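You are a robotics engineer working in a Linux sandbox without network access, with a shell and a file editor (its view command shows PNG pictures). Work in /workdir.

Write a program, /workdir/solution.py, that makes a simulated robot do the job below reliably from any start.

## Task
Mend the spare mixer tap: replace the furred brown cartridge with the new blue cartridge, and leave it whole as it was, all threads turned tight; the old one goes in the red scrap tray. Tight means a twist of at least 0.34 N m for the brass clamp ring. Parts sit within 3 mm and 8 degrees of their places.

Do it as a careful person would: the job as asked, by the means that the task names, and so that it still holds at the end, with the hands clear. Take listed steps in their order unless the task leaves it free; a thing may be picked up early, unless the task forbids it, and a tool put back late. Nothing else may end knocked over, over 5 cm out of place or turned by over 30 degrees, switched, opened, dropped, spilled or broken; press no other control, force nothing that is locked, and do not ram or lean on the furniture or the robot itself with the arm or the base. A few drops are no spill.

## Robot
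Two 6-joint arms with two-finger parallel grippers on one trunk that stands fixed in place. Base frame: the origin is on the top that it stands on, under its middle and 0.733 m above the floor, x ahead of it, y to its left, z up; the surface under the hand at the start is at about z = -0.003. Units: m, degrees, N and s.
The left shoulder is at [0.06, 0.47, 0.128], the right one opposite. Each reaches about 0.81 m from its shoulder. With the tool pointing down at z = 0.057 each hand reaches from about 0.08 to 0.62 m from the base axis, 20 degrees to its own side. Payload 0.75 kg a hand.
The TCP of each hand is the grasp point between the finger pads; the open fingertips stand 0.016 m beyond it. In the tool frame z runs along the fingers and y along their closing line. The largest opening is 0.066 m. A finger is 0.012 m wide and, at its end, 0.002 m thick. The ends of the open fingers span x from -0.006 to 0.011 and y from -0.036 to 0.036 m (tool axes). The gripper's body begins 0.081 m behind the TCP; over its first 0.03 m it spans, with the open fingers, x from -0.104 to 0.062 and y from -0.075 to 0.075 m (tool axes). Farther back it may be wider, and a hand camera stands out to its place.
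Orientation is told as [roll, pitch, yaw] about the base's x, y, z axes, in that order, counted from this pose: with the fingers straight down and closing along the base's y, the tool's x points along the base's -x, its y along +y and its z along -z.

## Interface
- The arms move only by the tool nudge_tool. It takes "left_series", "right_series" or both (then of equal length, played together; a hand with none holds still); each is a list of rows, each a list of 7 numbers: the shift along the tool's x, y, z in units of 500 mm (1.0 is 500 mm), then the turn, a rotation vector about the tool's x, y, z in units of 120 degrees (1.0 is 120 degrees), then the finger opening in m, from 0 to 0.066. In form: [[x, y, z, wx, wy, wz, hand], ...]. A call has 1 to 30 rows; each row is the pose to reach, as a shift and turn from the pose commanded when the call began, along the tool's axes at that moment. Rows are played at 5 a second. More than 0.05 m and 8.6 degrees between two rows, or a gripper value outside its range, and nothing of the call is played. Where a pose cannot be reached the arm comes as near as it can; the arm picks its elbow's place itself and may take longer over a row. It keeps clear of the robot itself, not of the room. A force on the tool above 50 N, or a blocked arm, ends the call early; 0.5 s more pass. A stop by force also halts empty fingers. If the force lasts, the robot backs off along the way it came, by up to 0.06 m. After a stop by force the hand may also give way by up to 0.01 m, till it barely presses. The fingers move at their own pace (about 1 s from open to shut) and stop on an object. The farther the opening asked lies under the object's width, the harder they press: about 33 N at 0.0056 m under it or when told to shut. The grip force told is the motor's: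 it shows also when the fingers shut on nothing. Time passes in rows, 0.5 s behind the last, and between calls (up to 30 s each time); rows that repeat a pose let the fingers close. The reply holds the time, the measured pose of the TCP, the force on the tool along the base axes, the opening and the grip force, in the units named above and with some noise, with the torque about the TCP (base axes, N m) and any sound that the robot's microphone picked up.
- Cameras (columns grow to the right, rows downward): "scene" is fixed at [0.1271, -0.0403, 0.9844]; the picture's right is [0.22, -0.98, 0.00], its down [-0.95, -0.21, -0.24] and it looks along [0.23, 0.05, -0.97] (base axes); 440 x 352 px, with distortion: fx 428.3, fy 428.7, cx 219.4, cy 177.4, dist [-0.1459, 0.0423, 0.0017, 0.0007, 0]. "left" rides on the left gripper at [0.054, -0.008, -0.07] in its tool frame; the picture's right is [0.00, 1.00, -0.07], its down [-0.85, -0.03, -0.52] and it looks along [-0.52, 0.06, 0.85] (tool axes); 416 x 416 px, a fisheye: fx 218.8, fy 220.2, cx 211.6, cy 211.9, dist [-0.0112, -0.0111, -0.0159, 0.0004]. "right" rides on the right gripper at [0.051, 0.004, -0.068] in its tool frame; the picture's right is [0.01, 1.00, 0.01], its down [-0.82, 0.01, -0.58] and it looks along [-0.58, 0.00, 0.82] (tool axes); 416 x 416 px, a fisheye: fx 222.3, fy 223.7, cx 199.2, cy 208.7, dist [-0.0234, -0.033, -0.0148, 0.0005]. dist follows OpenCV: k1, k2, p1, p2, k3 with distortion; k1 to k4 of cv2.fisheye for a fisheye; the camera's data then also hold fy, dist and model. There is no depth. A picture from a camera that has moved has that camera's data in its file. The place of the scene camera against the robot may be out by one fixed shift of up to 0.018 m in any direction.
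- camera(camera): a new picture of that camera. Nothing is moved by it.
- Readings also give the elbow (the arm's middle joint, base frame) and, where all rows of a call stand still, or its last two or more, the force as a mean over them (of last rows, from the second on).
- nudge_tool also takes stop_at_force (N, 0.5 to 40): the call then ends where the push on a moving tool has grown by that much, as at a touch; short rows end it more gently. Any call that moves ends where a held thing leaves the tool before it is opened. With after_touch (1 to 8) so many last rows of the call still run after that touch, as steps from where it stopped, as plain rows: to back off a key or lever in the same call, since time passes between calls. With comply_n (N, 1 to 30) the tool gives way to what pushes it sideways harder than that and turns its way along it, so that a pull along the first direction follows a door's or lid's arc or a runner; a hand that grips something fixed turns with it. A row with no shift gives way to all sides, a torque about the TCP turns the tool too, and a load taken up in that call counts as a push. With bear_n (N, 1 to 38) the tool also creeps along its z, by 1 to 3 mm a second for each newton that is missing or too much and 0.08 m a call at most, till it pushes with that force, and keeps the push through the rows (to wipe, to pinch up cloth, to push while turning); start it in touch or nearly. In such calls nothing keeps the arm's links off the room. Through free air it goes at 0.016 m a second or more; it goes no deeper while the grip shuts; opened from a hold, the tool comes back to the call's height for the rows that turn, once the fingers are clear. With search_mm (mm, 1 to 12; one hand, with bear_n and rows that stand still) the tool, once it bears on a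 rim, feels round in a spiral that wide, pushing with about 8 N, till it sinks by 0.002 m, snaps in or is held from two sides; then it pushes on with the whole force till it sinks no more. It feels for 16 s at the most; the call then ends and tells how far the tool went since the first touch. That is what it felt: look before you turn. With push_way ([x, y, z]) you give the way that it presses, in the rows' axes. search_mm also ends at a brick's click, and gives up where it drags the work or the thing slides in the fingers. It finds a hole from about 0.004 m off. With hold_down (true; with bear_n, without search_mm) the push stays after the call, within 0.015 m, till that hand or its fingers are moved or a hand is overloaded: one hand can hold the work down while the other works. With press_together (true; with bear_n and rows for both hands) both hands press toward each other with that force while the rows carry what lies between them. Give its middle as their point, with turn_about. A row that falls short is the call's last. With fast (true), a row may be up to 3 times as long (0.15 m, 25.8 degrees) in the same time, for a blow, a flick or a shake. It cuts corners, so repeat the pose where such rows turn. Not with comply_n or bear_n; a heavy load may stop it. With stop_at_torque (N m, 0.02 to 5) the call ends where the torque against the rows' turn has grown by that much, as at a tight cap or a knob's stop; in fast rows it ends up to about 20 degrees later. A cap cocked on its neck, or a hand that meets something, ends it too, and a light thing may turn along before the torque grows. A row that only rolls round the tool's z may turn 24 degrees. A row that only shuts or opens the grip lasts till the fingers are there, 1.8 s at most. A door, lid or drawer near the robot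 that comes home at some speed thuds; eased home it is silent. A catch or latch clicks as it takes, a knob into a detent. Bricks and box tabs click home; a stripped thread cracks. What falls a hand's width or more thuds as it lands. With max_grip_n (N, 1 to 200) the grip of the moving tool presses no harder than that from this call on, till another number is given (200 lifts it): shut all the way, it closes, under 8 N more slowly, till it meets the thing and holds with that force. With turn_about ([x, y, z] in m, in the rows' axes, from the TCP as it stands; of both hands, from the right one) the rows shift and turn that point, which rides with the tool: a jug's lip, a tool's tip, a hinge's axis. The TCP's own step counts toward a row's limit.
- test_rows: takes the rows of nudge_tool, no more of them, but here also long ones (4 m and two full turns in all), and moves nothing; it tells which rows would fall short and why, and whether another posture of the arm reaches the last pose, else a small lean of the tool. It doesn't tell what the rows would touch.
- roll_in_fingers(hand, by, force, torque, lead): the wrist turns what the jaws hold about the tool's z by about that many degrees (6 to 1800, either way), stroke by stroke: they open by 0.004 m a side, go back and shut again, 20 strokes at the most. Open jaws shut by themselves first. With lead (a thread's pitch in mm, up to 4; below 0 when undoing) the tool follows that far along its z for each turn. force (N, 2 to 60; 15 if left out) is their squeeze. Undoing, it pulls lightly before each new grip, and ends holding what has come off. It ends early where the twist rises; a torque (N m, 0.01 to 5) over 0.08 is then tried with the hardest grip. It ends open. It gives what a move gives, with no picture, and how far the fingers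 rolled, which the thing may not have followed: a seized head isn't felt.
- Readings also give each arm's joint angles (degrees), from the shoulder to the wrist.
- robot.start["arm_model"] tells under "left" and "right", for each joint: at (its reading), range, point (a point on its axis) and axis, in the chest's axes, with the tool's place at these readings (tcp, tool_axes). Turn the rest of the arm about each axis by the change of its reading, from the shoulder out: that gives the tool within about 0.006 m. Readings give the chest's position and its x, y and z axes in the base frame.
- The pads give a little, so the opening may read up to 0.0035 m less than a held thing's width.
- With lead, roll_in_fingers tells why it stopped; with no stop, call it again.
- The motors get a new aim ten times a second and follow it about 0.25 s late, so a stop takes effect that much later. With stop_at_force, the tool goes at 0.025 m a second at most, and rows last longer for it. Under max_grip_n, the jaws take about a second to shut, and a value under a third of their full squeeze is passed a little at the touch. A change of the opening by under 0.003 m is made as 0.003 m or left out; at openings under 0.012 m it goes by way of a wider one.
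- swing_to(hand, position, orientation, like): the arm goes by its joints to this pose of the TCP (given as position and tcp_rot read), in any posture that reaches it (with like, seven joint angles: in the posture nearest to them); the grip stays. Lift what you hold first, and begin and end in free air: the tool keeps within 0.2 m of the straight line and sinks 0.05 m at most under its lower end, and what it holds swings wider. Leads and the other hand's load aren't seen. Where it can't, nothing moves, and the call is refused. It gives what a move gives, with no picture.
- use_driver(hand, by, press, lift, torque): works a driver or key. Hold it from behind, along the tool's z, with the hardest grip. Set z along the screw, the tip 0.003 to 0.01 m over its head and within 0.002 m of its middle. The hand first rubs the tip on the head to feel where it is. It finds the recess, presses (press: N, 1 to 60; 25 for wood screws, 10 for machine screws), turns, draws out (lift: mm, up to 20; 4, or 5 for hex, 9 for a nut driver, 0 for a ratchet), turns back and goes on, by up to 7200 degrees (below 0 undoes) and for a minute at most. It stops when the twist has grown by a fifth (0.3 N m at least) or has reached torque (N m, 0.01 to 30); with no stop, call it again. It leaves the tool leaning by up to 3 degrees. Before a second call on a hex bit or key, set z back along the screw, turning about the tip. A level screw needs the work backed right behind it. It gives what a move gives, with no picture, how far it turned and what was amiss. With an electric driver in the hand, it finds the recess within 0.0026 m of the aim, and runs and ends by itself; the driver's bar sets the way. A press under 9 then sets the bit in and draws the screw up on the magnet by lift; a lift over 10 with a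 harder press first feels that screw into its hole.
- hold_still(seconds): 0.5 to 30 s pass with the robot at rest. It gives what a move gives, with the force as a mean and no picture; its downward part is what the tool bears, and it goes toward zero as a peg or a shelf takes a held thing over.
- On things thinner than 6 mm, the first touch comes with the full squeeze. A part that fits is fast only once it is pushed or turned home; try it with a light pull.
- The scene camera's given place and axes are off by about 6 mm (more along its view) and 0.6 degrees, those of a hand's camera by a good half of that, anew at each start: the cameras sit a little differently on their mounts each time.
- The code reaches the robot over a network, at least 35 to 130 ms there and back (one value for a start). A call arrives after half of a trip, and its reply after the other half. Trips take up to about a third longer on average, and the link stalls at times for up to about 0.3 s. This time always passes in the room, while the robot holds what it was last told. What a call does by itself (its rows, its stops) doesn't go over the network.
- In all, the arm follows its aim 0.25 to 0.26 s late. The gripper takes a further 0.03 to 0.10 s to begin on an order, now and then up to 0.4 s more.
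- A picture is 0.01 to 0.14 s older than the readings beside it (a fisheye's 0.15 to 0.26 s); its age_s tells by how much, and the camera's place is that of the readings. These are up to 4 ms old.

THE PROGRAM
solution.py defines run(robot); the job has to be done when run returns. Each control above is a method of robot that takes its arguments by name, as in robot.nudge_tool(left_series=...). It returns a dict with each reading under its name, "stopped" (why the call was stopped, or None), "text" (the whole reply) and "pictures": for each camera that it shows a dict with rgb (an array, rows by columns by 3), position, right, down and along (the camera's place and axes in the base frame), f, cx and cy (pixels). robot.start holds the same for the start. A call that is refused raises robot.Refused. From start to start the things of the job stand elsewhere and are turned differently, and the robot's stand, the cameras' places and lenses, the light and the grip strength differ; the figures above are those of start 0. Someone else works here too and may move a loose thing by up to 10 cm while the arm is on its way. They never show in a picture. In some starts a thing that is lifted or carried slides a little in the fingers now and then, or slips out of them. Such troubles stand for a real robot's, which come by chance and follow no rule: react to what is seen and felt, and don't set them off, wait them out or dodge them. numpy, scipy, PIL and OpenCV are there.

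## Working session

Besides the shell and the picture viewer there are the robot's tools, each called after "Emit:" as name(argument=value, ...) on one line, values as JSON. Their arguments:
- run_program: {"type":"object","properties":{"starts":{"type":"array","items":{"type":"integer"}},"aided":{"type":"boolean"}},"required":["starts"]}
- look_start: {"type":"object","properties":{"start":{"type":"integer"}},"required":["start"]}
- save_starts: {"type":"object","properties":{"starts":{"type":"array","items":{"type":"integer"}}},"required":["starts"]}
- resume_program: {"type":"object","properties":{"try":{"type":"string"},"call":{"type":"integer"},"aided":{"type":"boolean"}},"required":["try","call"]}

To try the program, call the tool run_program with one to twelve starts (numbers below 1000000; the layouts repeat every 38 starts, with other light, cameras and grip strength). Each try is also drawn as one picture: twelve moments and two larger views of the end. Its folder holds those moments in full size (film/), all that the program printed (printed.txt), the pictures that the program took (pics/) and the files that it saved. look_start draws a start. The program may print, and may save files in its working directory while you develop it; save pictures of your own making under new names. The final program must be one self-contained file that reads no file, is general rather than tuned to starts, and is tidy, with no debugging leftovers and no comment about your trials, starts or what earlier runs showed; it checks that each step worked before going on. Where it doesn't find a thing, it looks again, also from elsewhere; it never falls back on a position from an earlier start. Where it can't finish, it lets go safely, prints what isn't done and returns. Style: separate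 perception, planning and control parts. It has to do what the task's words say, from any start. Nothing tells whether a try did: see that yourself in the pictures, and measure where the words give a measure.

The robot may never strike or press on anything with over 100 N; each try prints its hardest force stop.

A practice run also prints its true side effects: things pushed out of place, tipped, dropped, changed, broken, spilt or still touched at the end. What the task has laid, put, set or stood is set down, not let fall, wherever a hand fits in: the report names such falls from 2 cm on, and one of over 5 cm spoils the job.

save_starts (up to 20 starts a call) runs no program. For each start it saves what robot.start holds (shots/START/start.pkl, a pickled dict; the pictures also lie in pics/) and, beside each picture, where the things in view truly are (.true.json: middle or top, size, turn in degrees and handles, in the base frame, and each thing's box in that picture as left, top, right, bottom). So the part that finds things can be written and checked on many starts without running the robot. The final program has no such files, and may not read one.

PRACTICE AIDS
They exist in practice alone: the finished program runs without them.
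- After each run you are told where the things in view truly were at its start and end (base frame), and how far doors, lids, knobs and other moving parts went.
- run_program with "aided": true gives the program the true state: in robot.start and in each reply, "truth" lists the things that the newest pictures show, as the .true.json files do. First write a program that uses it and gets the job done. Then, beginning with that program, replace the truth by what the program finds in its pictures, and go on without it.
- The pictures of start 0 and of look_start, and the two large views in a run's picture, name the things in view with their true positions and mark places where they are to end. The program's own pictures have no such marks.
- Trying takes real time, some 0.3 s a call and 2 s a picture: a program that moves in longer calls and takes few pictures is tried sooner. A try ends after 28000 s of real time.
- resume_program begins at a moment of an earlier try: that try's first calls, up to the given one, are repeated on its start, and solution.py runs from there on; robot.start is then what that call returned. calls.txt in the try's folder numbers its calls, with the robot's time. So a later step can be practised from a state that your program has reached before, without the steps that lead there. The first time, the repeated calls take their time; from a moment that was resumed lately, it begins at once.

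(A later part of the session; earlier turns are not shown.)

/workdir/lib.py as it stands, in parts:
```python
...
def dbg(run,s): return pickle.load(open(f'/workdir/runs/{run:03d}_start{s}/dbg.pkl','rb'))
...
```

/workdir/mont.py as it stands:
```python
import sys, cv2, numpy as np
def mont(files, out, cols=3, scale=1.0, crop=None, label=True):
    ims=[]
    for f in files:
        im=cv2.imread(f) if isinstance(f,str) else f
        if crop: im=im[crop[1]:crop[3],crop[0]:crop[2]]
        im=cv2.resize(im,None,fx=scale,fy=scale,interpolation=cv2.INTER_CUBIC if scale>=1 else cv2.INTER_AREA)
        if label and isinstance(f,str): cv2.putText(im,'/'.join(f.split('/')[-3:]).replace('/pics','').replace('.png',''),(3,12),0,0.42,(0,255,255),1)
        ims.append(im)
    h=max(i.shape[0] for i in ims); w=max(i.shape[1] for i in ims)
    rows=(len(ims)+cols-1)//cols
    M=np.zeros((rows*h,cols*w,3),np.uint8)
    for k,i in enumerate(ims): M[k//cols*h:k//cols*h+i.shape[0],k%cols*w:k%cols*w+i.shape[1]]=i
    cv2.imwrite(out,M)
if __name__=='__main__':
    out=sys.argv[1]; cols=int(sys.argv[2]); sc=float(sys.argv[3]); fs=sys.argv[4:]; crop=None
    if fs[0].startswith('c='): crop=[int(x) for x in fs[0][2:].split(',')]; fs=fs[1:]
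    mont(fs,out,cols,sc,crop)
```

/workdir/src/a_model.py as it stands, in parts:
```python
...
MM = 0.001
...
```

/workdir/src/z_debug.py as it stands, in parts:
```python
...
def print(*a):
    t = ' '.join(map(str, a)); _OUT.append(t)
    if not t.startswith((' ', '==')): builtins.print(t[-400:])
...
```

```bash
cd /workdir && cat src/b_view.py src/c_scene.py
```

```text
# ======================================================================================
# Perception: pictures
# ======================================================================================

class View:
    """A fisheye picture with the camera's pose as it was read and as it is believed to be."""
    ANGLE_LIMIT = 1.15

    def __init__(self, picture):
        self.rgb = np.asarray(picture["rgb"], np.float32)
        self.focal = np.array([picture["f"], picture["fy"]])
        self.centre = np.array([picture["cx"], picture["cy"]])
        self.lens = np.r_[np.array(picture["dist"])[::-1], 1.0]
        axes = np.array([picture["right"], picture["down"], picture["along"]]).T
        self.read = Pose(Rotation.from_matrix(axes).as_matrix(), picture["position"])
        self.pose = self.read
        rows, columns = np.indices(self.rgb.shape[:2])
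        radius = flat_length((np.stack([columns, rows], -1) - self.centre) / self.focal)
        self.border = radius > self.distort(np.radians(63))
        self.hidden = self.border.copy()
        logs = np.log(cv2.GaussianBlur(self.rgb, (0, 0), 1.0) + 12.0)
        self.tint = np.stack([logs[..., 1] - logs[..., 0], logs[..., 1] - logs[..., 2], logs.mean(-1)], -1)
        self.red = (self.tint[..., 0] < -0.55) & (self.tint[..., 1] < -0.8 * self.tint[..., 0])
        self.blue = self.tint[..., 0] - self.tint[..., 1] > 0.55
        self.off_board = None

    def distort(self, angle):
        inner = np.minimum(angle, self.ANGLE_LIMIT)
        return inner * np.polyval(self.lens, inner * inner) + 0.5 * (angle - inner)

    def project(self, points, pose=None):
        pose = pose or self.pose
        local = (points - pose.p) @ pose.R
        across = np.hypot(local[..., 0], local[..., 1]) + 1e-12
        stretch = self.distort(np.arctan2(across, local[..., 2])) / across
        return local[..., :2] * stretch[..., None] * self.focal + self.centre

    def on_plane(self, pixels, height):
        """Where the rays through these pixels meet a level plane."""
        offsets = (np.asarray(pixels, float) - self.centre) / self.focal
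        table = np.linspace(0, self.ANGLE_LIMIT, 400)
        angle = np.interp(flat_length(offsets), self.distort(table), table)[..., None]
        rays = np.concatenate([unit(offsets) * np.sin(angle), np.cos(angle)], -1) @ self.pose.R.T
        return self.pose.p + rays * (height - self.pose.p[2]) / np.minimum(rays[..., 2:], -0.05)

    def cover(self, pieces, margin=1):
        """Mask of the pixels that convex pieces cover."""
        mask = np.zeros(self.hidden.shape, np.uint8)
        for piece in pieces:
            pixels = np.round(np.clip(self.project(piece), -2000, 2000)).astype(np.int32)
            cv2.fillConvexPoly(mask, cv2.convexHull(pixels), 1)
        return cv2.dilate(mask, np.ones((2 * margin + 1,) * 2, np.uint8)) > 0

    def learn_board_colour(self, points):
        """Set off_board, below 1 where a pixel has the commonest greenish tint among these points."""
        pixels = self.project(points)[None]
        tints = sample(self.tint, pixels)[sample(~self.hidden, pixels) > 0.99]
        tints = tints[(tints[:, 2] > np.log(55)) & (tints[:, 2] < np.log(215))]
        if len(tints) < 20:
            self.off_board = np.full(self.hidden.shape, 9.0)
            return
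        spread = np.array([0.03, 0.04, 0.2])
        seeds = tints[::5]
        density = np.exp(-0.5 * (((seeds[:, None] - tints) / spread) ** 2).sum(-1)).sum(1)
        mode = seeds[np.argmax(density * np.exp(8 * seeds[:, :2].min(1)))]
        for _ in range(4):
            mode = np.average(tints, axis=0, weights=np.exp(-0.5 * (((tints - mode) / spread) ** 2).sum(-1)))
        d = self.tint - mode
        shade = d[..., 2] / np.where(d[..., 2] > 0, 0.4, 0.75)
        self.off_board = np.sqrt((d[..., 0] / 0.075) ** 2 + (d[..., 1] / 0.11) ** 2 + shade ** 2)

    def board_votes(self, points):
        """+1 where the bare board shows at a grid of points, -1 where something else does, else 0."""
        return sample(np.clip((0.9 - self.off_board) / 0.3, -1, 1) * ~self.hidden, self.project(points))


def sample(image, pixels):
    pixels = np.asarray(pixels, np.float32)
    return cv2.remap(np.asarray(image, np.float32), pixels[..., 0], pixels[..., 1], cv2.INTER_LINEAR)


def edge_normals(view, points, tangents, inward, pose=None):
    """Pixels of edge points and their normals in the picture, pointing against `inward`."""
    pixels = view.project(points, pose)
    normals = unit(view.project(points + 1e-4 * tangents, pose) - pixels)[:, ::-1] * [-1, 1]
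    towards = view.project(points + 1e-4 * inward, pose) - pixels
    return pixels, -normals * np.sign((towards * normals).sum(1, keepdims=True))


def find_edges(view, unlike, hidden, pixels, normals, reach):
    """Search along the normals for where a colour ends (`unlike` rises past 1): found, pixels."""
    steps = np.arange(-reach - 5, reach + 5.01, 0.5)
    lines = pixels[:, None] + steps[None, :, None] * normals[:, None]
    along = (normals[:, ::-1] * [-1, 1])[:, None]
    colours = sum(sample(view.rgb, lines + k * along) for k in (-1, 0, 0, 1))
    slope = np.linalg.norm(ndimage.gaussian_filter1d(colours, 1.2, axis=1, order=1), axis=2)
    alike = np.clip((1.1 - sample(unlike, lines)) / 0.5, 0, 1)
    drop = ndimage.correlate1d(alike, np.r_[np.ones(6), np.zeros(5), -np.ones(6)] / 6, axis=1, mode="nearest")
    blocked = ndimage.maximum_filter1d(sample(~hidden, lines) < 0.99, 13, axis=1)
    drop[blocked | (np.abs(steps) > reach)] = -1
    each = np.arange(len(pixels))
    best = np.argmax(drop - 0.15 * (steps / reach) ** 2, axis=1)
    found = drop[each, best] > 0.6
    best = np.argmax(slope * (np.abs(steps - steps[best, None]) <= 2), axis=1).clip(1, len(steps) - 2)
    before, peak, after = (slope[each, best + k] for k in (-1, 0, 1))
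    found &= (peak >= before) & (peak >= after)
    offsets = steps[best] + 0.25 * (before - after) / np.minimum(before - 2 * peak + after, -1e-6)
    return found, pixels + offsets[:, None] * normals


def calibrate_mount(view, mount, opening):
    """Correct the camera's pose on the tool from the outline of the open fingers."""
    points, tangents, inward = [], [], []
    for side, (start, end, way_in, count) in itertools.product((-1, 1), FINGER_LINES):
        start, end = MM * np.array([start, end]) * [1, side, 1] + [0, side * opening / 2, 0]
        points += list(np.linspace(start, end, count))
        tangents += [unit(end - start)] * count
        inward += [way_in] * count
    edges = np.array(points), np.array(tangents), np.array(inward)
    points = edges[0]

    light = cv2.GaussianBlur(view.rgb.max(-1), (0, 0), 0.7)
    logs = np.log(cv2.GaussianBlur(light, (0, 0), 1.0) + 10)
    normals = edge_normals(view, *edges, mount)[1]
    shifts = block(*[range(-10, 11)] * 3)
    pixels, out = view.project(points[::2] - shifts[:, None], mount), 2.5 * normals[::2]
    contrast = np.clip(sample(logs, pixels + out) - sample(logs, pixels - out), -0.3, 0.7).mean(1)
    change = np.r_[shifts[np.argmax(contrast)], np.zeros(4)]

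    inside = view.project(points, mount.moved(change[:3])) - 4 * normals
    dark = np.percentile(sample(light, inside[None]), 70)
    unlike = np.clip((light - dark) / (0.4 * dark + 8), 0, 9)
    for reach in (5, 3):
        pixels, normals = edge_normals(view, *edges, mount.moved(change[:3], change[3:6]))
        found, pixels = find_edges(view, unlike, view.border, pixels, normals, reach)

        def misfit(x):
            gaps = ((view.project(points, mount.moved(x[:3], x[3:6])) - pixels) * normals).sum(1)
            return np.r_[gaps[found] + x[6], 75 * x[:3], 67 * reach * x[3:6], reach * x[6]]

        change = least_squares(misfit, change, loss="soft_l1", f_scale=reach / 10,
                               x_scale=[MM] * 3 + [0.005] * 3 + [0.3]).x
    return mount.moved(change[:3], change[3:6])


# ======================================================================================
# Perception: the board and the tap
# ======================================================================================

def rectangle_edges(pose, sides, height, count=40):
    """Points, tangents and outward normals round a level rectangle."""
    tangents = np.roll(SIDE_NORMALS, -1, axis=0)
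    points = [SIDE_NORMALS[k] * sides[k] + height * UP
              + np.linspace(3 * MM - sides[k - 1], sides[(k + 1) % 4] - 3 * MM, count)[:, None] * tangents[k]
              for k in range(4)]
    return (pose(np.vstack(points)), np.repeat(tangents, count, 0) @ pose.R.T,
            np.repeat(SIDE_NORMALS, count, 0) @ pose.R.T)


@dataclass
class Scene:
    """What is known of the work. The tap's frame stands on the board, with the spout along -x."""
    tap: Pose
    scale: float = 1.0
    board: Pose = None
    board_sides: np.ndarray = None
    tray: Pose = None
    tray_sides: np.ndarray = None
    fitted: list = field(default_factory=lambda: [OLD, RING, COVER, LEVER])
    loose: dict = field(default_factory=dict)

    @property
    def level(self):
        return self.tap.p[2]

    def without(self, part):
        return replace(self, fitted=[other for other in self.fitted if other is not part],
                       loose={other: pose for other, pose in self.loose.items() if other is not part})

    def placed(self, pieces, pose):
        return [pose(piece * self.scale) for piece in pieces]

    def on_axis(self, nominal_height):
        return self.tap.raised(nominal_height * self.scale)

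    def tap_pieces(self):
        pieces = self.placed(TAP_BODY, self.tap)
        for part in self.fitted:
            pieces += self.placed(part.pieces, self.on_axis(part.seat))
        return pieces

    def loose_pieces(self):
        return [piece for part, pose in self.loose.items() for piece in self.placed(part.pieces, pose)]

    def tray_pieces(self):
        if self.tray is None:
            return []
        return [np.vstack([rectangle_edges(self.tray, self.tray_sides, z, 4)[0] for z in (0, TRAY_RIM)])]

    def board_points(self):
        if self.board is None:
            return self.tap(flat_grid(np.linspace(-0.17, 0.1, 30), np.linspace(-0.26, 0.26, 50))).reshape(-1, 3)
        ahead, left, behind, right = self.board_sides
        return self.board(flat_grid(np.linspace(-behind, ahead, 30), np.linspace(-right, left, 60))).reshape(-1, 3)

    def board_margin(self, points):
        """How far inside the board's edge the points lie."""
        return (self.board_sides - self.board.inverse(points) @ SIDE_NORMALS.T).min(-1)

    def edges(self, change=np.zeros(8)):
        """Edges of the bare board (round the plate first) with the way into it, after a trial change."""
        tap = self.tap.moved([*change[:2], 0], change[2] * UP)
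        plate = rectangle_edges(tap, PLATE_SIDES * self.scale, PLATE_TOP * self.scale)
        if self.board is None:
            return plate
        points, tangents, outward = rectangle_edges(self.board.moved(rotation=change[3] * UP),
                                                    self.board_sides + change[4:], 0)
        return tuple(map(np.vstack, zip(plate, (points, tangents, -outward))))

    def apply(self, change):
        self.tap = self.tap.moved([*change[:2], 0], change[2] * UP)
        if self.board is not None:
            self.board = self.board.moved(rotation=change[3] * UP)
            self.board_sides = self.board_sides + change[4:]


def adjust(scene, views, reaches, camera_doubt, tap_doubt=(1e-6, 1e-4), board_doubt=(1e-6, 1e-4)):
    """Fit the cameras, the tap and the board to the edges seen; each doubt is (metres, degrees).

    Returns how many points of the plate's and of the board's edge were in view and how many fit.
    """
    doubt = np.r_[[tap_doubt[0]] * 2, np.radians([tap_doubt[1], board_doubt[1]]), [board_doubt[0]] * 4,
                  np.tile(np.repeat([camera_doubt[0], np.radians(camera_doubt[1])], 3), len(views))]
    total = np.zeros(len(doubt))
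    for reach in reaches:
        matches = []
        for view in views:
            hidden = view.hidden | view.cover(scene.tap_pieces() + scene.loose_pieces() + scene.tray_pieces())
            pixels, normals = edge_normals(view, *scene.edges())
            in_view = sample(~ndimage.maximum_filter(hidden, 9, cval=True, mode="constant"), pixels[None])[0] > 0.99
            matches.append((in_view, normals, *find_edges(view, view.off_board, hidden, pixels, normals, reach)))

        def gaps(x):
            points = scene.edges(x[:8])[0]
            return np.array([((view.project(points, view.pose.moved(c[:3], c[3:])) - pixels) * normals).sum(1)
                             for view, c, (_, normals, _, pixels) in zip(views, x[8:].reshape(-1, 6), matches)])

        found = np.array([match[2] for match in matches])
        change = np.zeros(len(doubt))
        start = gaps(change)[found]
        slopes = np.array([(gaps(step)[found] - start) / 1e-6 for step in 1e-6 * np.eye(len(doubt))]).T
        for softness in np.geomspace(reach, max(0.5, reach / 8), 8):
            weights = 2 / (1 + ((start + slopes @ change) / softness) ** 2)
            change = -np.linalg.solve(slopes.T * weights @ slopes + np.diag(doubt ** -2.0),
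                                      slopes.T * weights @ start + total / doubt ** 2)
        fits = found & (np.abs(gaps(change)) < 1)
        total += change
        scene.apply(change[:8])
        for view, c in zip(views, change[8:].reshape(-1, 6)):
            view.pose = view.pose.moved(c[:3], c[3:])
    in_view = np.array([match[0] for match in matches]) | fits
    return [flags.reshape(len(views), -1, 160).sum((0, 2)) for flags in (in_view, fits)]


def search_plate(view, level, scales):
    """The tap's pose and scale from the plate-shaped gap in the board's colour."""
    cell = 4 * MM
    span = np.arange(-100, 101) * cell
    stencil = flat_grid(span[65:-65], span[65:-65])
    spout = (stencil[..., 0] < 0) & (np.abs(stencil[..., 1]) < 20 * MM)
    best = (-np.inf, None, None)
    for yaw in range(-45, 46, 3):
        points = upright([0.35, 0, level + PLATE_TOP], yaw)(flat_grid(span, span))
        votes = view.board_votes(points) * sample(~view.red, view.project(points))
        for scale in scales:
            outside = (stencil @ SIDE_NORMALS.T - PLATE_SIDES * scale).max(-1)
            rim, band = (outside < 0) & (outside > -16 * MM), (outside > 0) & (outside < 16 * MM) & ~spout
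            template = band / band.sum() - 0.7 * rim / rim.sum() - 0.5 * (outside < 0) / (outside < 0).sum()
            scores = cv2.filter2D(votes, -1, template, borderType=cv2.BORDER_CONSTANT)
            if scores.max() > best[0]:
                x, y, _ = points.reshape(-1, 3)[scores.argmax()]
                best = (scores.max(), upright([x, y, level], yaw), scale)
    return best[1:]


def search_board(scene, views):
    """Set the board's rectangle roughly, from views that are placed against the tap."""
    xs, ys = np.arange(-0.28, 0.28, 4 * MM), np.arange(-0.42, 0.42, 4 * MM)
    best = -np.inf
    for yaw in range(-30, 31, 2):
        board = upright(scene.tap.p, scene.tap.yaw + yaw)
        votes = np.clip(sum(np.maximum(view.board_votes(board(flat_grid(xs, ys))), -0.5) for view in views), -1, 1)
        rows, columns = slice(len(xs) // 2 - 30, len(xs) // 2 + 15), None
        for _ in range(2):
            columns = widest_run(votes[rows].sum(0), 45)
            rows = widest_run(votes[:, columns].sum(1), 15)
        if votes[rows, columns].sum() > best:
            best = votes[rows, columns].sum()
            scene.board = board
            scene.board_sides = np.array([xs[rows][-1], ys[columns][-1], -xs[rows][0], -ys[columns][0]]) + 2 * MM


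def widest_run(profile, least):
    """The stretch with the largest sum that reaches at least so far to both sides of the middle."""
    low, high = len(profile) // 2 - least, len(profile) // 2 + least
    return slice(low - np.argmax(np.cumsum(profile[low::-1])), high + np.argmax(np.cumsum(profile[high:])) + 1)


def register(view):
    """Place a view against a tap of nominal size at the origin; returns the plate's rough middle, or None."""
    view.learn_board_colour(flat_grid(np.linspace(0.2, 0.42, 30), np.linspace(-0.25, 0.25, 60)).reshape(-1, 3))
    scene = Scene(*search_plate(view, 0.0, (0.86, 0.93, 1.0, 1.07, 1.14)))
    view.learn_board_colour(scene.board_points())
    in_view, fits = adjust(scene, [view], (8, 5, 3), camera_doubt=(0.02, 3))
    relative = scene.tap.inverse @ view.pose
    view.pose = Pose(relative.R, relative.p / scene.scale)
    return scene.tap(PLATE.mean(0)) if fits[0] >= max(45, 0.55 * in_view[0]) else None


def survey(shots):
    """Build the scene from registered views, given as (view, arm, joints, camera mount).

    The cameras' travel gives its scale, and the same fit gives the arms' errors.
    """
    views = [shot[0] for shot in shots]
    arms = list(dict.fromkeys(shot[1] for shot in shots))
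    scene = Scene(Pose())
    search_board(scene, views)
    adjust(scene, views, (12, 8, 5, 3), camera_doubt=(0.02, 3), board_doubt=(0.02, 3))

    def misfit(x):
        scene.tap, scene.scale = upright(x[:3], x[3]), x[4]
        terms = []
        for arm, errors in zip(arms, x[5:].reshape(-1, 9)):
            arm.errors = errors
            terms.append(errors / np.r_[np.radians([1, 1, 1, 2, 2, 4]), [3 * MM] * 3])
        for view, arm, joints, mount in shots:
            seen = scene.tap @ Pose(view.pose.R, view.pose.p * scene.scale)
            terms.append(seen.gap(arm.true_pose(joints) @ mount) / np.repeat([MM, np.radians(0.4)], 3))
        return np.concatenate(terms)

    x = np.r_[0.35, 0, 0, 0, 1, np.zeros(9 * len(arms))]
    for loss in ("soft_l1", "cauchy"):
        x = least_squares(misfit, x, loss=loss, f_scale=2, x_scale="jac").x
    strays = np.linalg.norm(misfit(x)[9 * len(arms):].reshape(-1, 6), axis=1)
    if strays.max() > 6:
        if len(shots) < 7:
            raise Failure("the views of the tap do not agree")
        return survey([shot for shot, stray in zip(shots, strays) if stray < strays.max()])
    scene.board = scene.tap @ scene.board
    scene.board_sides = scene.board_sides * scene.scale
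    for view in views:
        view.pose = scene.tap @ Pose(view.pose.R, view.pose.p * scene.scale)
    return scene


def track(scene, view):
    """Correct a view's pose, and the tap's if it has slid; tells whether the tap was seen well."""
    believed, tap = view.pose, scene.tap
    view.learn_board_colour(scene.board_points())
    for attempt in range(3):
        view.pose, scene.tap = believed, tap
        if attempt == 2:
            scene.tap = search_plate(view, scene.level, [scene.scale])[0]
        in_view, fits = adjust(scene, [view], (22, 10, 5, 3) if attempt else (8, 4, 3),
                               camera_doubt=(4 * MM, 1.0) if attempt else (1.5 * MM, 0.3),
                               tap_doubt=(10 * MM, 5) if attempt else (0.7 * MM, 0.5))
        if in_view[0] < 45:
            scene.tap = tap
            return False
        if fits[0] >= 0.6 * in_view[0]:
            return True
    view.pose, scene.tap = believed, tap
    return False
```

```bash
cd /workdir && cat src/d_parts.py src/z_debug.py lib.py mk.sh sec.sh ed.py; ls runs dev
```

```text
# ======================================================================================
# Perception: loose and held parts
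# ======================================================================================

JUST_SEEN, CLEARLY_SEEN = 0.3, 0.42      # shares of a part's outline


def edge_field(view):
    """Per pixel, the edge's normal at twice its angle; the length is near 1 on a clear edge."""
    smooth = cv2.GaussianBlur(np.sqrt(view.rgb + 10), (0, 0), 0.8)
    gradient = cv2.Scharr(smooth, -1, 1, 0) / 32 + 1j * cv2.Scharr(smooth, -1, 0, 1) / 32
    doubled = (gradient ** 2).sum(-1)
    strength = np.sqrt(np.abs(doubled)).astype(np.float32) + 1e-6
    doubled /= strength * (cv2.dilate(strength, np.ones((5, 5))) + 0.25)
    return np.stack([doubled.real, doubled.imag], -1).astype(np.float32)


def outline(view, part, scale, pose):
    """The visible points of a part's outline, and their normals as edge_field gives them."""
    shapes = [pose(shape * scale) for shape in part.pieces + part.marks]
    spacing = np.clip(0.25 / np.linalg.norm(pose.p - view.pose.p), 1.2, 3)
    points, normals = [], []
    for k, shape in enumerate(shapes):
        pixels = view.project(shape)
        corners = cv2.convexHull(pixels.astype(np.float32), returnPoints=False)[:, 0]
        corners = np.r_[corners, corners[0]]
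        run = np.r_[0, np.cumsum(flat_length(np.diff(pixels[corners], axis=0)))]
        here, ahead = (np.stack([np.interp(np.arange(0, run[-1] - 0.5, spacing) + step, run, values)
                                 for values in shape[corners].T], 1) for step in (0, 0.5))
        pixels = view.project(here)
        doubled = -(unit(view.project(ahead) - pixels) @ [1, 1j]) ** 2
        in_front = view.cover(shapes[k + 1:len(part.pieces)], 0)
        visible = sample(~(view.hidden | in_front), pixels[None])[0] > 0.99
        points.append(here[visible])
        normals.append(np.stack([doubled.real, doubled.imag], 1)[visible])
    return np.vstack(points), np.vstack(normals)


def evolve(score, spread, size=80, rounds=30):
    """Differential evolution: the change with the highest score, sought about this widely."""
    chance = np.random.default_rng(0)
    crowd = chance.normal(size=(15 * size, len(spread))) * spread * chance.uniform(0.2, 1.3, (15 * size, 1))
    scores = score(crowd)
    crowd, scores = crowd[np.argsort(scores)[-size:]], np.sort(scores)[-size:]
    for _ in range(rounds):
        leaders = crowd[chance.choice(np.argsort(scores)[-size // 5:], size)]
        steps = leaders - crowd + chance.permutation(crowd) - chance.permutation(crowd)
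        trials = crowd + chance.uniform(0.1, 0.9, (size, 1)) * steps
        results = score(trials)
        crowd[results > scores] = trials[results > scores]
        scores = np.maximum(scores, results)
    return crowd[np.argmax(scores)]


def fit_outline(view, part, scale, pose, doubt, frame=None):
    """Move a part's pose to where its outline shows; returns it with the share of outline seen.

    The doubt gives the likely shifts (mm) and turns (degrees) along and about the axes of `frame`.
    """
    frame = frame or pose
    doubt = np.r_[MM * np.array(doubt[:3]), np.radians(doubt[3:])] + 1e-9
    edges, total = edge_field(view), np.zeros(6)
    for blur, share in ((1.2, 1), (0.1, 0.3)):
        points, normals = outline(view, part, scale, pose)
        if len(points) < 25:
            return pose, 0.0
        points, blurred = frame.inverse(points), cv2.GaussianBlur(edges, (0, 0), blur)

        def seen(changes):
            turned = points @ Rotation.from_rotvec(-changes[:, 3:]).as_matrix()
            pixels = view.project(turned + changes[:, None, :3], frame.inverse @ view.pose)
            return (sample(blurred, pixels) * normals).sum(-1).mean(-1)

        change = evolve(lambda x: seen(x) - 0.004 * (((total + x) / doubt) ** 2).sum(1), share * doubt)
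        total += change
        pose = frame @ Pose().moved(change[:3], change[3:]) @ frame.inverse @ pose
    return pose, seen(change[None])[0]


def blobs(mask, least):
    labels, count = ndimage.label(mask)
    return [blob for blob in (labels == k for k in range(1, count + 1)) if blob.sum() >= least]


def board_grid(scene, beyond, cell):
    ahead, left, behind, right = scene.board_sides + beyond
    return scene.board(flat_grid(np.arange(-behind, ahead, cell), np.arange(-right, left, cell)))


def standing_guesses(scene, view, part):
    """Poses at which a part may stand, from patches that are neither board nor a known thing."""
    cell = 2 * MM
    points = board_grid(scene, 40 * MM if part is NEW else -2 * MM, cell)
    if part is NEW:
        mask, height = view.blue, 16 * MM
    else:
        known = (scene.tap_pieces() + scene.placed([PLATE], scene.tap)
                 + scene.without(part).loose_pieces() + scene.tray_pieces())
        mask, height = (view.off_board > 1.2) & ~view.cover(known, 3), 0.8 * part.height
    mask = sample(mask & ~view.hidden, view.project(points + height * UP)) > 0.5
    guesses = []
    for blob in blobs(ndimage.binary_fill_holes(ndimage.binary_closing(mask)), 50):
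        depth = ndimage.distance_transform_edt(blob)
        middle, hub = points[blob].mean(0), points[depth > 0.9 * depth.max()].mean(0)
        if part is NEW:
            guesses.append(upright(middle, 0))
        elif depth.max() * cell > 0.5 * part.radius:
            guesses.append(upright(hub, np.degrees(np.arctan2(*(hub - middle)[1::-1]))))
    return guesses


def find_standing(scene, view, part):
    """The pose of a part that stands on the board, or None."""
    def fit(pose, spread):
        twist = {NEW: 25, LEVER: 2 * spread}.get(part, 0)
        return fit_outline(view, part, scene.scale, upright([*pose.p[:2], scene.level], pose.yaw),
                           (spread, spread, 1.5, 0.5, 0.5, twist))

    fits = [fit(scene.loose[part], 2.5)] if part in scene.loose else []
    if not fits or fits[0][1] < CLEARLY_SEEN:
        fits += [fit(fit(guess, 5)[0], 1.5) for guess in standing_guesses(scene, view, part)]
    pose, share = max(fits, key=lambda result: result[1], default=(None, 0))
    return pose if share >= JUST_SEEN else None


def find_tray(scene, view):
    """The red tray's pose and half sides, or None if it is not wholly in view."""
    cell = 3 * MM
    points = board_grid(scene, 0.1, cell)
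    inside = np.all([sample(view.red & ~view.hidden, view.project(points + z * UP)) > 0.5
                     for z in (TRAY_FLOOR, TRAY_RIM)], axis=0)
    for blob in blobs(ndimage.binary_fill_holes(inside), 500):
        middle, size, yaw = cv2.minAreaRect((points[blob][:, :2] / MM).astype(np.float32))
        if 65 < min(size) and 85 < max(size) < 140 and blob.sum() * (cell / MM) ** 2 > 0.85 * np.prod(size):
            return upright([*MM * np.array(middle), scene.level], yaw), MM * np.tile(size, 2) / 2 + 1.5 * cell
    return None


def measure_held(view, part, scale, tool, believed):
    """A held part's pose in the tool's frame, with the share of its outline seen."""
    pads = tool @ Pose(p=PAD_MIDDLE)
    twist = 3 if part in (OLD, NEW, LEVER) else 0
    pose, share = fit_outline(view, part, scale, tool @ believed, (2.5, 0.6, 3, 0.7, 4, twist), pads)
    pose, share = fit_outline(view, part, scale, pose, (1, 0.4, 1, 0.5, 2, twist / 2), pads)
    return tool.inverse @ pose, share


# ---------------- debugging wrapper (not in the final program)
import pickle, time, copy, traceback
np.set_printoptions(precision=1, suppress=True, linewidth=220)
import builtins
_OUT = []
def print(*a):
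    t = ' '.join(map(str, a)); _OUT.append(t)
    if not t.startswith((' ', '==')): builtins.print(t[-400:])
_LOG = []; _T = {}; _J = []; _CALLS = []; _TR = []
_KEY = {'old cartridge': 'brown', 'new cartridge': 'new blue', 'cartridge in the bore': 'new blue', 'clamp ring': 'ring', 'cover': 'cover', 'lever': 'lever'}
def _pp(P): return None if P is None else (P.R, P.p)
def _snap(sc):
    return sc and dict(tap=_pp(sc.tap), scale=sc.scale, board=_pp(sc.board), board_sides=sc.board_sides, tray=_pp(sc.tray), tray_sides=sc.tray_sides,
                       fitted=[p.name for p in sc.fitted], loose={p.name: _pp(q) for p, q in sc.loose.items()})
def _tt(key):
    return next((t for n, t in _T.items() if key in n), None)
def _ttap():
    t = _tt('spare mixer')
    if not t: return None, None
    s = sum(t['size']) / 0.42
    return upright([*t['centre'][:2], t['foot_top_z'][0]], t['yaw'] + 90) @ Pose(p=[0.03023 * s, 0, 0]), s
def _true_rel(part):
    tap, s = _ttap(); t = _tt(_KEY[part.name])
    if not (tap and t): return ''
    P = upright([*t['centre'][:2], t['centre'][2] - t['size'][2] / 2], t['yaw'] + 90)
    if part is LEVER: P = P @ Pose(p=[0.03135 * s, 0, 0])
    P = tap.inverse @ P
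    return f'TRUE {P.p / s / MM} y{P.yaw:.0f} t{t["tilt"]}'
def _rel(P):
    sc = _J[0].scene; P = sc.tap.inverse @ P
    return f'{P.p / sc.scale / MM} y{P.yaw:.1f} t{P.tilt:.1f}'
class _Robot:
    def __init__(s, r): s.r = r; s.start = r.start; s.Refused = r.Refused; s.n = 0; s.t = 0
    def __getattr__(s, name):
        def call(**kw):
            rep = getattr(s.r, name)(**kw); s.n += 1; s.t = rep.get('time', s.t)
            if name == 'camera':
                _T.clear(); _T.update({t['name']: t for t in rep.get('truth') or [] if 'centre' in t})
                _LOG.append(dict(side=kw['camera'], pic=rep['pictures'][kw['camera']], truth=dict(_T), call=s.n))
            else:
                s.last = rep
                if rep.get('heard') or rep['stopped']: print(f'      !! call {s.n} t={s.t}', rep.get('heard') or '', rep['stopped'] or '')
            return rep
        return call
def _wrap(owner, name, after=None, before=None):
    f = getattr(owner, name) if owner else globals()[name]
    def g(*a, **k):
        c = before(*a, **k) if before else None
        r = f(*a, **k)
        if after: after(r, c, *a, **k)
        return r
    if owner: setattr(owner, name, g)
    else: globals()[name] = g
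def _b_pic(r, c, h):
    _LOG[-1].update(joints=h.joints, tool=_pp(h.pose), mount=_pp(h.mount), width=h.width, held=h.held and h.held.name, in_hand=_pp(h.in_hand), scene=_snap(_J[0].scene))
_wrap(Hand, 'picture', _b_pic)
_wrap(Hand, 'read', lambda r, c, h, rep: hasattr(h, 'command') and _CALLS.append(dict(n=h.robot.n, side=h.side, q=h.joints, c=h.command, p=h.pose.p, F=rep[h.side + '_contact_force'], T=rep[h.side + '_ft_torque'], w=h.width, held=h.held and h.held.name)))
_wrap(None, 'adjust', lambda r, c, *a, **k: _TR.append(f'{r[1]}/{r[0]}'))
_wrap(None, 'measure_held', lambda r, c, *a, **k: _TR.append(f'held {r[1]:.2f} d{(r[0].p - a[4].p) / MM}'))
def _a_look(v, c, j, h, *a, **k):
    g = c[0].gap(h.pose); t = c[1].gap(j.scene.tap); _LOG[-1].update(after=_pp(v.pose), scene_after=_snap(j.scene), in_hand_after=_pp(h.in_hand))
    print(f'   look#{len(_LOG) - 1} c{h.robot.n} {h.side[0]} d{g[:3] / MM}{np.degrees(g[3:])} tap{t[:2] / MM}{np.degrees(t[5]):.1f}', *_TR,
          f'| {_rel(h.part_pose)} {_true_rel(h.held)}' if h.held else '')
_wrap(Job, 'look', _a_look, lambda j, h, *a, **k: (_TR.clear(), h.pose, j.scene.tap)[1:])
_wrap(None, 'find_standing', lambda r, c, sc, v, p: print('   standing', p.name, r and _rel(r), _true_rel(p), *_SH), lambda *a: _SH.clear())
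_SH = []
_wrap(None, 'fit_outline', lambda r, c, *a, **k: _SH.append(f'{r[1]:.2f}'))
def _a_tray(r, c, sc, v):
    tap, s = _ttap(); t = _tt('tray')
    print('   tray', r and (_rel(r[0]), r[1][:2] / MM), tap and t and tap.inverse(t['centre']) / s / MM)
_wrap(None, 'find_tray', _a_tray)
def _a_slide(r, c, h, goal, step, force=TOUCH, **k):
    C = _CALLS[c:]; sc = _J[0].scene; dz = (h.part_pose.p[2] if h.held else h.pose(FINGERTIPS)[:, 2].min()) - h.pose.p[2] - sc.level
    print(f'   slide c{h.robot.n} {r} n{len(C)} r{h.arm.bearing(goal.p)[0]:.2f} to {(goal.p[2] + dz) / sc.scale / MM:.0f} slack{np.degrees(h.slack[:, 1])} dev{max([flat_length(x["p"] - goal.p) for x in C] + [0]) / MM:.1f}:',
          *[f'{(x["p"][2] + dz) / sc.scale / MM:.1f}/{np.degrees(x["c"] - x["q"])[1]:.1f}' for x in C[-14:]], f'F{C[-1]["F"]}' if C else '')
_wrap(Hand, 'slide', _a_slide, lambda *a, **k: len(_CALLS))
_wrap(Hand, 'settle', lambda r, c, h, g, tol: len(_CALLS) - c > 5 and print(f'   settle n{len(_CALLS) - c} {h.pose.gap(g)[:3] / MM}'), lambda *a, **k: len(_CALLS))
_wrap(Hand, 'grip', lambda r, c, h, p, pose, s: print(f'   grip {p.name} {r} w{h.width / MM:.1f} ratio {h.width / 2 / p.radius / (_ttap()[1] or s):.3f} {h.in_hand and h.in_hand.p / MM}', _true_rel(p)))
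_wrap(Hand, 'roll', lambda r, c, h, d, *a, **k: h.held and print(f'   roll {d:.0f} {r} yaw {h.pose.yaw:.1f} T{h.twist} z{h.pose.p[2] / MM:.1f} lead{np.degrees(h.lead)}'))
def _a_survey(sc, c, shots):
    tap, s = _ttap()
    print('   survey', sc.tap.p / MM, round(sc.tap.yaw, 1), f'scale {sc.scale:.4f}', sc.board_sides / MM, tap and f'TRUE {tap.p / MM} {tap.yaw:.0f} {s:.4f} ratio {sc.scale / s:.4f}', len(shots))
    for a in dict.fromkeys(x[1] for x in shots): print('     errors', np.degrees(a.errors[:6]), a.errors[6:] / MM)
    print('     resid', np.array([np.linalg.norm(v.pose.gap(a.true_pose(q) @ m)[:3]) / MM for v, a, q, m in shots]))
_wrap(None, 'survey', _a_survey)
_steps = Job.steps
def _named(j):
    _J.append(j)
    def mk(n, f):
        def g():
            print(f'== {n} (call {j.left.robot.n}, t {j.left.robot.t}, cpu {time.process_time():.0f})'); f()
            if n == _STOP: raise SystemExit
        return n, g
    return [mk(n, f) for n, f in _steps(j)]
Job.steps = _named
_run = run
_STOP = None
def run(robot):
    r = _Robot(robot)
    try: _run(r)
    except SystemExit: pass
    except Exception: print(traceback.format_exc())
    finally:
        pickle.dump(dict(log=_LOG, calls=_CALLS, start={k: v for k, v in robot.start.items()}), open('dbg.pkl', 'wb'))
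        print('END calls', r.n, 'pics', len(_LOG), 't', r.t); open('dbg.txt', 'w').write('\n'.join(_OUT) + '\n')
import glob,pickle,json,sys,time
for _f in sorted(glob.glob('/workdir/src/[a-y]_*.py')): exec(compile(open(_f).read(),_f,'exec'))
sys.path.insert(0,'/workdir')
from mont import mont
np.set_printoptions(precision=2,suppress=True,linewidth=200)
def shot(s):
    d=pickle.load(open(f'/workdir/shots/{s}/start.pkl','rb')); T={}
    for c in ['scene','left','right']:
        for t in json.load(open(f'/workdir/shots/{s}/pics/000_{c}.true.json'))['things']:
            if 'centre' in t: T[t['name']]=t
    return d,T
def true_tap(T):
    t=T['spare mixer tap']; s=sum(t['size'])/0.42; return upright([*t['centre'][:2],t['foot_top_z'][0]],t['yaw']+90)@Pose(p=[0.03023*s,0,0]),s
def canvas(v,K=2): return cv2.resize(v.rgb[...,::-1].astype(np.uint8),None,fx=K,fy=K,interpolation=cv2.INTER_CUBIC)
def dots(im,uv,K=2,col=(0,0,255),r=1):
    for p in np.reshape(uv,(-1,2)): cv2.circle(im,tuple(np.round((np.clip(p,-99,999)+0.5)*K-0.5).astype(int)),r,col,-1)
    return im
def label(im,t): cv2.putText(im,str(t),(3,14),0,0.5,(0,255,255),1); return im
_logs={}
def logged(run,i):
    if run not in _logs: _logs[run]=pickle.load(open(f'/workdir/runs/{run:03d}_start0/log.pkl','rb'))
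    e=_logs[run][i]; v=View(e['pic']); tool=Pose(*e['tool']); v.pose=tool@Pose(*e['cam']); return v,tool,e
def overlay(v,part,sc,pose,size=400,txt='',pad=12):
    uv=v.project(np.vstack([pose(p*sc) for p in part.pieces])); c=(uv.min(0)+uv.max(0))/2; h=(uv.max(0)-uv.min(0)).max()/2+pad; K=size/2/h
    im=cv2.warpAffine(v.rgb[...,::-1].astype(np.uint8),np.array([[K,0,size/2-K*c[0]],[0,K,size/2-K*c[1]]]),(size,size),flags=cv2.INTER_CUBIC)
    for p in v.project(outline(v,part,sc,pose)[0]): cv2.circle(im,tuple(np.round((p-c)*K+size/2).astype(int)),1,(255,0,255),-1)
    return label(im,txt)
PARTS={p.name:p for p in (OLD,NEW,SUNK,RING,COVER,LEVER)}
def dbg(run,s): return pickle.load(open(f'/workdir/runs/{run:03d}_start{s}/dbg.pkl','rb'))
def unsnap(d):
    P=lambda x: x and Pose(*x)
    return Scene(P(d['tap']),d['scale'],P(d['board']),d['board_sides'],P(d['tray']),d['tray_sides'],[PARTS[n] for n in d['fitted']],{PARTS[n]:P(p) for n,p in d['loose'].items()})
def eview(e,after=False):
    v=View(e['pic']); tool=Pose(*e['tool']); v.pose=tool@Pose(*e['mount']); v.hidden|=v.cover([tool(p) for p in finger_pieces(e['width']+2*MM)],0)
    if after and 'after' in e: v.pose=Pose(*e['after'])
    return v
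#!/bin/bash
# mk.sh [d [stop-step]] : build solution.py, with the debugging wrapper if asked
cd /workdir; cat src/[a-y]_*.py > solution.py
if [ "$1" = d ]; then cat src/z_debug.py >> solution.py; [ -n "$2" ] && echo "_STOP = '$2'" >> solution.py; fi
python -c "import solution"
#!/bin/bash
# sec.sh RUN START 'section text' [width]: print one step of a debug log
awk -v k="$3" '/^==/{on=index($0,k)>0} on' /workdir/runs/$(printf %03d $1)_start$2/dbg.txt | grep -v "^   tray None\|standing new cartridge None" | sed 's/  */ /g; s/\[ /[/g' | cut -c1-${4:-230}
def sub(f,a,b,n=1):
    f='/workdir/src/'+f; s=open(f).read(); assert s.count(a)>=1,(f,a); assert n==0 or s.count(a)==n,(f,a,s.count(a)); open(f,'w').write(s.replace(a,b))
def between(f,a,b,new):
    f='/workdir/src/'+f; s=open(f).read(); i=s.index(a); j=s.index(b,i+1) if b else len(s); open(f,'w').write(s[:i]+new+s[j:])
dev:
base.py
ctl0.py
e1.py
e2.py
e3.py
e4.py
e5.py
e6.py
e7.py
e8.py
e9.py
kin.py
vis0.py

runs:
003_start0
004_start0
004_start10
004_start2
004_start4
004_start6
004_start9
005_start0
006_start0
007_start0
008_start0
009_start0
010_start0
011_start0
012_start0
013_start0
014_start0
015_start0
016_start0
017_start0
018_start0
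019_start0
020_start0
021_start0
022_start0
023_start0
024_start0
024_start12
024_start22
024_start24
024_start3
024_start30
025_start0
025_start12
025_start22
025_start24
026_start0
026_start24
026_start30
```

```bash
cd /workdir && ./sec.sh 26 24 'take off the clamp ring' 200; ./sec.sh 26 24 'old cartridge' 200 | head -12; python - <<'E'
from lib import *
d=dbg(26,24)
for c in d['calls']:
    if 505<=c['n']<=532: print(c['n'],c['side'][0],c['p']/MM,np.degrees(c['q']),np.degrees(c['c']-c['q']),c['F'],c['w'])
E
ls runs/026_start24 runs/026_start24/film
```

```text
== take off the clamp ring (call 424, t 464.8, cpu 17)
 look#38 c430 l d[0.8 -0.3 0.2][-0.2 0.1 -0.1] tap[0.5 -0.5]0.1 [108 51]/[123 52] 
 settle n15 [0.9 -0.4 -7.7]
 slide c446 False n1 r0.56 to 116 slack[-2.5 -2.1] dev0.8: 157.7/-1.3 F[7.0, -8.2, 6.1]
 grip clamp ring True w48.4 ratio 0.953 [2.2 0. 22. ] TRUE [-0.6 -0.1 88.3] y108 t0
 slide c458 True n6 r0.56 to 102 slack[-2.2 -2.1] dev0.9: 92.0/-2.2 92.8/-2.2 97.6/-2.1 98.6/-2.2 101.2/-2.1 101.8/-2.2 F[10.2, -12.3, 2.1]
 slide c466 True n8 r0.56 to 151 slack[-0.7 -2.1] dev0.6: 106.6/-2.0 113.6/-1.8 117.5/-1.6 124.3/-1.2 135.1/-0.7 143.1/-0.5 148.0/-0.2 150.5/-0.2 F[-18.0, 23.4, -11.8]
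 look#39 c468 l d[0.8 -0. 0.2][-0. 0.1 0.1] tap[0. -0.2]-0.1 held 0.56 d[2.4 0.1 -0.5] [104 47]/[114 48] | [-1.3 0.6 150.8] y0.3 t0.3 TRUE [-0.6 -1. 150.3] y106 t1
 look#40 c471 l d[-0.2 0.2 -0.1][-0. 0. -0.] tap[0. 0.]0.0 held 0.60 d[-0.1 0.1 -0.2] [2 35]/[50 44] [4 31]/[53 42] [38 31]/[66 41] | [-73. 214.6 144.7] y29.2 t1.8 TRUE [5.4 120.9 143.9] y113 t1
 look#41 c474 l d[0. 0.7 -0. ][-0.1 -0.1 0.3] tap[0. 0.]0.0 held 0.64 d[0.2 -0.2 -0.1] [0 25]/[21 25] | [-72. 213. 38.] y29.6 t2.1 TRUE [7.9 119.7 36.5] y114 t2
 slide c478 False n1 r0.34 to -14 slack[-0.7 -2.1] dev0.4: 36.7/-0.1 F[-4.3, 3.7, 2.0]
 look#42 c483 l d[-0.1 -0.1 -0.5][-0.1 -0.2 -0. ] tap[0. 0.]0.0 held 0.61 d[-0.2 0.1 0.2] [2 36]/[49 44] [3 30]/[51 42] [32 28]/[65 36] | [-74.2 213.9 144. ] y29.1 t1.7 TRUE [4.1 120.4 142.9] y113 t1
 look#43 c486 l d[0. -0.1 -0.5][-0. -0.1 0.2] tap[0. 0.]0.0 held 0.64 d[0.3 -0.1 -0.2] [0 26]/[20 26] | [-72.1 212.8 38.3] y29.4 t1.9 TRUE [7.5 118.9 37.5] y113 t2
 slide c491 False n3 r0.34 to -14 slack[-0.7 -1.2] dev3.3: 33.8/0.0 30.0/-0.3 28.4/-0.2 F[-4.9, 6.0, 1.2]
 look#44 c496 l d[-0.4 0.4 -0.1][0. -0.1 -0. ] tap[0. 0.]0.0 held 0.60 d[-0.3 0.1 0.3] [1 37]/[48 45] [2 32]/[52 43] [35 32]/[64 41] | [-74. 214.6 144.5] y29.1 t1.6 TRUE [4.1 120.4 142.9] y113 t1
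 look#45 c499 l d[-0. 0.3 -0.5][-0.1 0. 0.1] tap[0. 0.]0.0 held 0.64 d[0.3 -0.1 -0.3] [0 25]/[17 26] | [-74. 214.2 34. ] y29.3 t1.3 TRUE [6.6 121.3 32.8] y113 t1
 slide c515 False n14 r0.34 to -14 slack[-0.7 -0.1] dev1.1: 30.6/-0.2 28.1/-0.2 25.5/-0.3 22.8/-0.3 20.5/-0.1 17.7/-0.1 14.7/-0.2 12.1/-0.2 9.3/-0.1 6.7/0.1 3.7/0.1 1.4/0.1 1.2/0.5 0.9/0.8 F[-2.7, 3.4
 slide c522 True n5 r0.34 to 25 slack[-1.8 -0.1] dev2.5: 5.1/-1.3 9.4/-1.8 15.8/-1.8 21.6/-1.9 25.3/-1.9 F[-1.7, 0.3, -9.3]
== put the old cartridge in the tray (call 522, t 556.7, cpu 21)
 look#46 c529 r d[0.1 0.7 0.4][0.2 0. 0.2] tap[-34.9 107.6]22.2 [1 43]/[99 57] [16 43]/[109 57] [75 43]/[79 54] 
Stopped because a place is out of the right arm's reach. Not done: put the old cartridge in the tray, put in the new cartridge, turn the new cartridge onto its key, put on the clamp ring, tighten the 
Traceback (most recent call last):
 File "solution.py", line 1445, in run
 step()
 ~~~~^^
 File "solution.py", line 1543, in g
 print(f'== {n} (call {j.left.robot.n}, t {j.left.robot.t}, cpu {time.process_time():.0f})'); f()
 ~^^
 File "solution.py", line 1097, in <lambda>
 ("put the old cartridge in the tray", lambda: self.remove(self.right, OLD, self.scrap)),
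505 l [312.57 248.19  45.88] [ 42.47   2.38 124.2   -1.81  47.62  51.11] [-0.01 -0.33  0.29 -0.48 -0.55  0.29] [1.7, -2.1, 4.7] 0.0484
506 l [312.52 249.36  43.37] [ 42.52   2.46 124.75  -2.34  46.82  51.51] [-0.04 -0.11  0.08 -0.1  -0.4   0.09] [0.4, -1.0, 5.2] 0.0484
507 l [312.8  249.16  40.34] [ 42.49   2.89 124.9   -2.38  46.24  51.62] [ 0.03 -0.14  0.1  -0.08 -0.36  0.12] [0.8, -0.2, 6.0] 0.0484
508 l [312.57 248.94  37.11] [ 42.52   3.29 125.14  -2.41  45.59  51.69] [ 0.05 -0.16  0.07 -0.09 -0.26  0.2 ] [2.4, 0.0, 5.9] 0.0484
509 l [312.85 248.5   34.31] [ 42.56   3.7  125.3   -2.55  44.97  51.84] [ 0.04 -0.17  0.12 -0.01 -0.19  0.21] [2.0, -1.3, 5.3] 0.0484
510 l [311.88 249.35  31.38] [ 42.54   3.95 125.67  -2.55  44.5   51.85] [ 0.07 -0.05 -0.01 -0.05 -0.26  0.34] [1.4, -1.0, 6.2] 0.0484
511 l [311.42 249.24  28.54] [ 42.52   4.21 126.02  -2.46  43.74  52.18] [ 0.1   0.14 -0.24 -0.21 -0.05  0.19] [2.3, -0.2, 5.7] 0.0484
512 l [311.98 248.41  25.3 ] [ 42.54   4.8  126.03  -2.5   43.15  52.34] [ 0.09  0.05 -0.18 -0.28  0.04  0.12] [1.9, -1.1, 6.8] 0.0484
513 l [312.   248.77  22.75] [ 42.67   5.22 126.09  -3.    42.92  52.76] [-0.06  0.06 -0.08  0.08 -0.26 -0.21] [-2.1, 3.5, 8.4] 0.0484
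514 l [311.99 248.62  22.58] [ 42.74   5.23 126.13  -3.13  42.81  52.91] [-0.16  0.46  0.05  0.19 -0.75 -0.35] [-2.6, 3.5, 17.0] 0.0484
515 l [312.34 248.26  22.28] [ 42.74   5.28 126.16  -3.17  42.6   52.93] [-0.22  0.84  0.19  0.24 -1.11 -0.41] [-2.7, 3.4, 22.7] 0.0484
516 l [312.45 248.37  22.48] [ 42.71   5.25 126.14  -3.16  42.64  52.9 ] [-0.02 -0.37 -0.39 -0.01  0.01  0.03] [-3.8, 4.2, 2.3] 0.0484
517 l [312.45 248.27  22.58] [ 42.72   5.25 126.12  -3.16  42.66  52.91] [-0.04 -0.36 -0.36 -0.01 -0.01  0.02] [2.2, -1.5, 2.9] 0.0659
518 l [311.26 250.34  22.39] [ 42.69   5.27 126.08  -3.23  43.4   53.05] [-0.01 -1.33 -0.78  0.31  0.63 -0.46] [0.3, -0.2, -8.4] 0.0659
519 l [311.28 250.46  27.01] [ 42.72   4.92 125.36  -3.06  45.04  52.94] [-0.   -1.81 -0.64  0.39  0.18 -0.68] [-0.4, 1.6, -9.2] 0.0659
520 l [311.74 249.51  33.97] [ 42.79   3.98 124.95  -2.93  46.02  52.56] [-0.05 -1.76 -0.71  0.51  0.16 -0.65] [1.3, 0.6, -9.1] 0.0659
521 l [311.41 247.64  40.26] [ 42.76   3.25 124.37  -2.06  47.1   51.4 ] [-0.02 -1.9  -0.62 -0.11  0.15  0.17] [-0.7, -0.5, -9.2] 0.0659
522 l [311.57 247.72  44.22] [ 42.81   2.74 124.11  -2.16  47.81  51.6 ] [-0.13 -1.94 -0.54 -0.06 -0.06 -0.01] [-1.7, 0.3, -9.3] 0.0659
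523 l [311.23 249.   179.76] [ 42.72  -8.21 108.48  -0.27  73.97  47.87] [-0.16 -1.43 -1.14  0.24  0.46 -0.32] [0.1, -1.3, -7.8] 0.0659
524 l [268.48 361.3  292.57] [ 25.27 -22.77  99.98   6.06 102.4   -1.  ] [-0.1  -1.04 -0.91  0.15  0.38 -0.23] [0.0, -1.2, -8.2] 0.0659
525 r [396.1   18.95 179.17] [56.61 48.44 23.45 -1.9  95.49  1.08] [ 0.22  0.77 -2.83  0.    1.27 -0.47] [-12.7, -19.6, -7.3] 0.0659
526 r [396.09  19.32 173.97] [56.65 49.14 23.06 -1.96 95.78  0.91] [-0.09 -1.95 -0.01  0.05 -0.24  0.17] [8.5, 14.4, 5.6] 0.0659
527 r [396.48  19.61 161.91] [56.63 49.5  24.65 -1.93 94.83  0.93] [-0.06 -2.31 -1.6   0.03  0.71  0.16] [17.2, 26.7, 7.1] 0.0519
528 r [396.48  19.61 161.91] [56.63 49.5  24.65 -1.93 94.83  0.93] [-0.06 -2.31 -1.6   0.03  0.71  0.16] [16.4, 25.5, 6.0] 0.0519
runs/026_start24:
calls.txt
dbg.pkl
dbg.txt
film
film.png
pics
printed.txt
solution.py

runs/026_start24/film:
00_0s.png
01_29s.png
02_59s.png
03_100s.png
04_126s.png
05_157s.png
06_195s.png
07_241s.png
08_298s.png
09_386s.png
10_476s.png
11_572s.png
```

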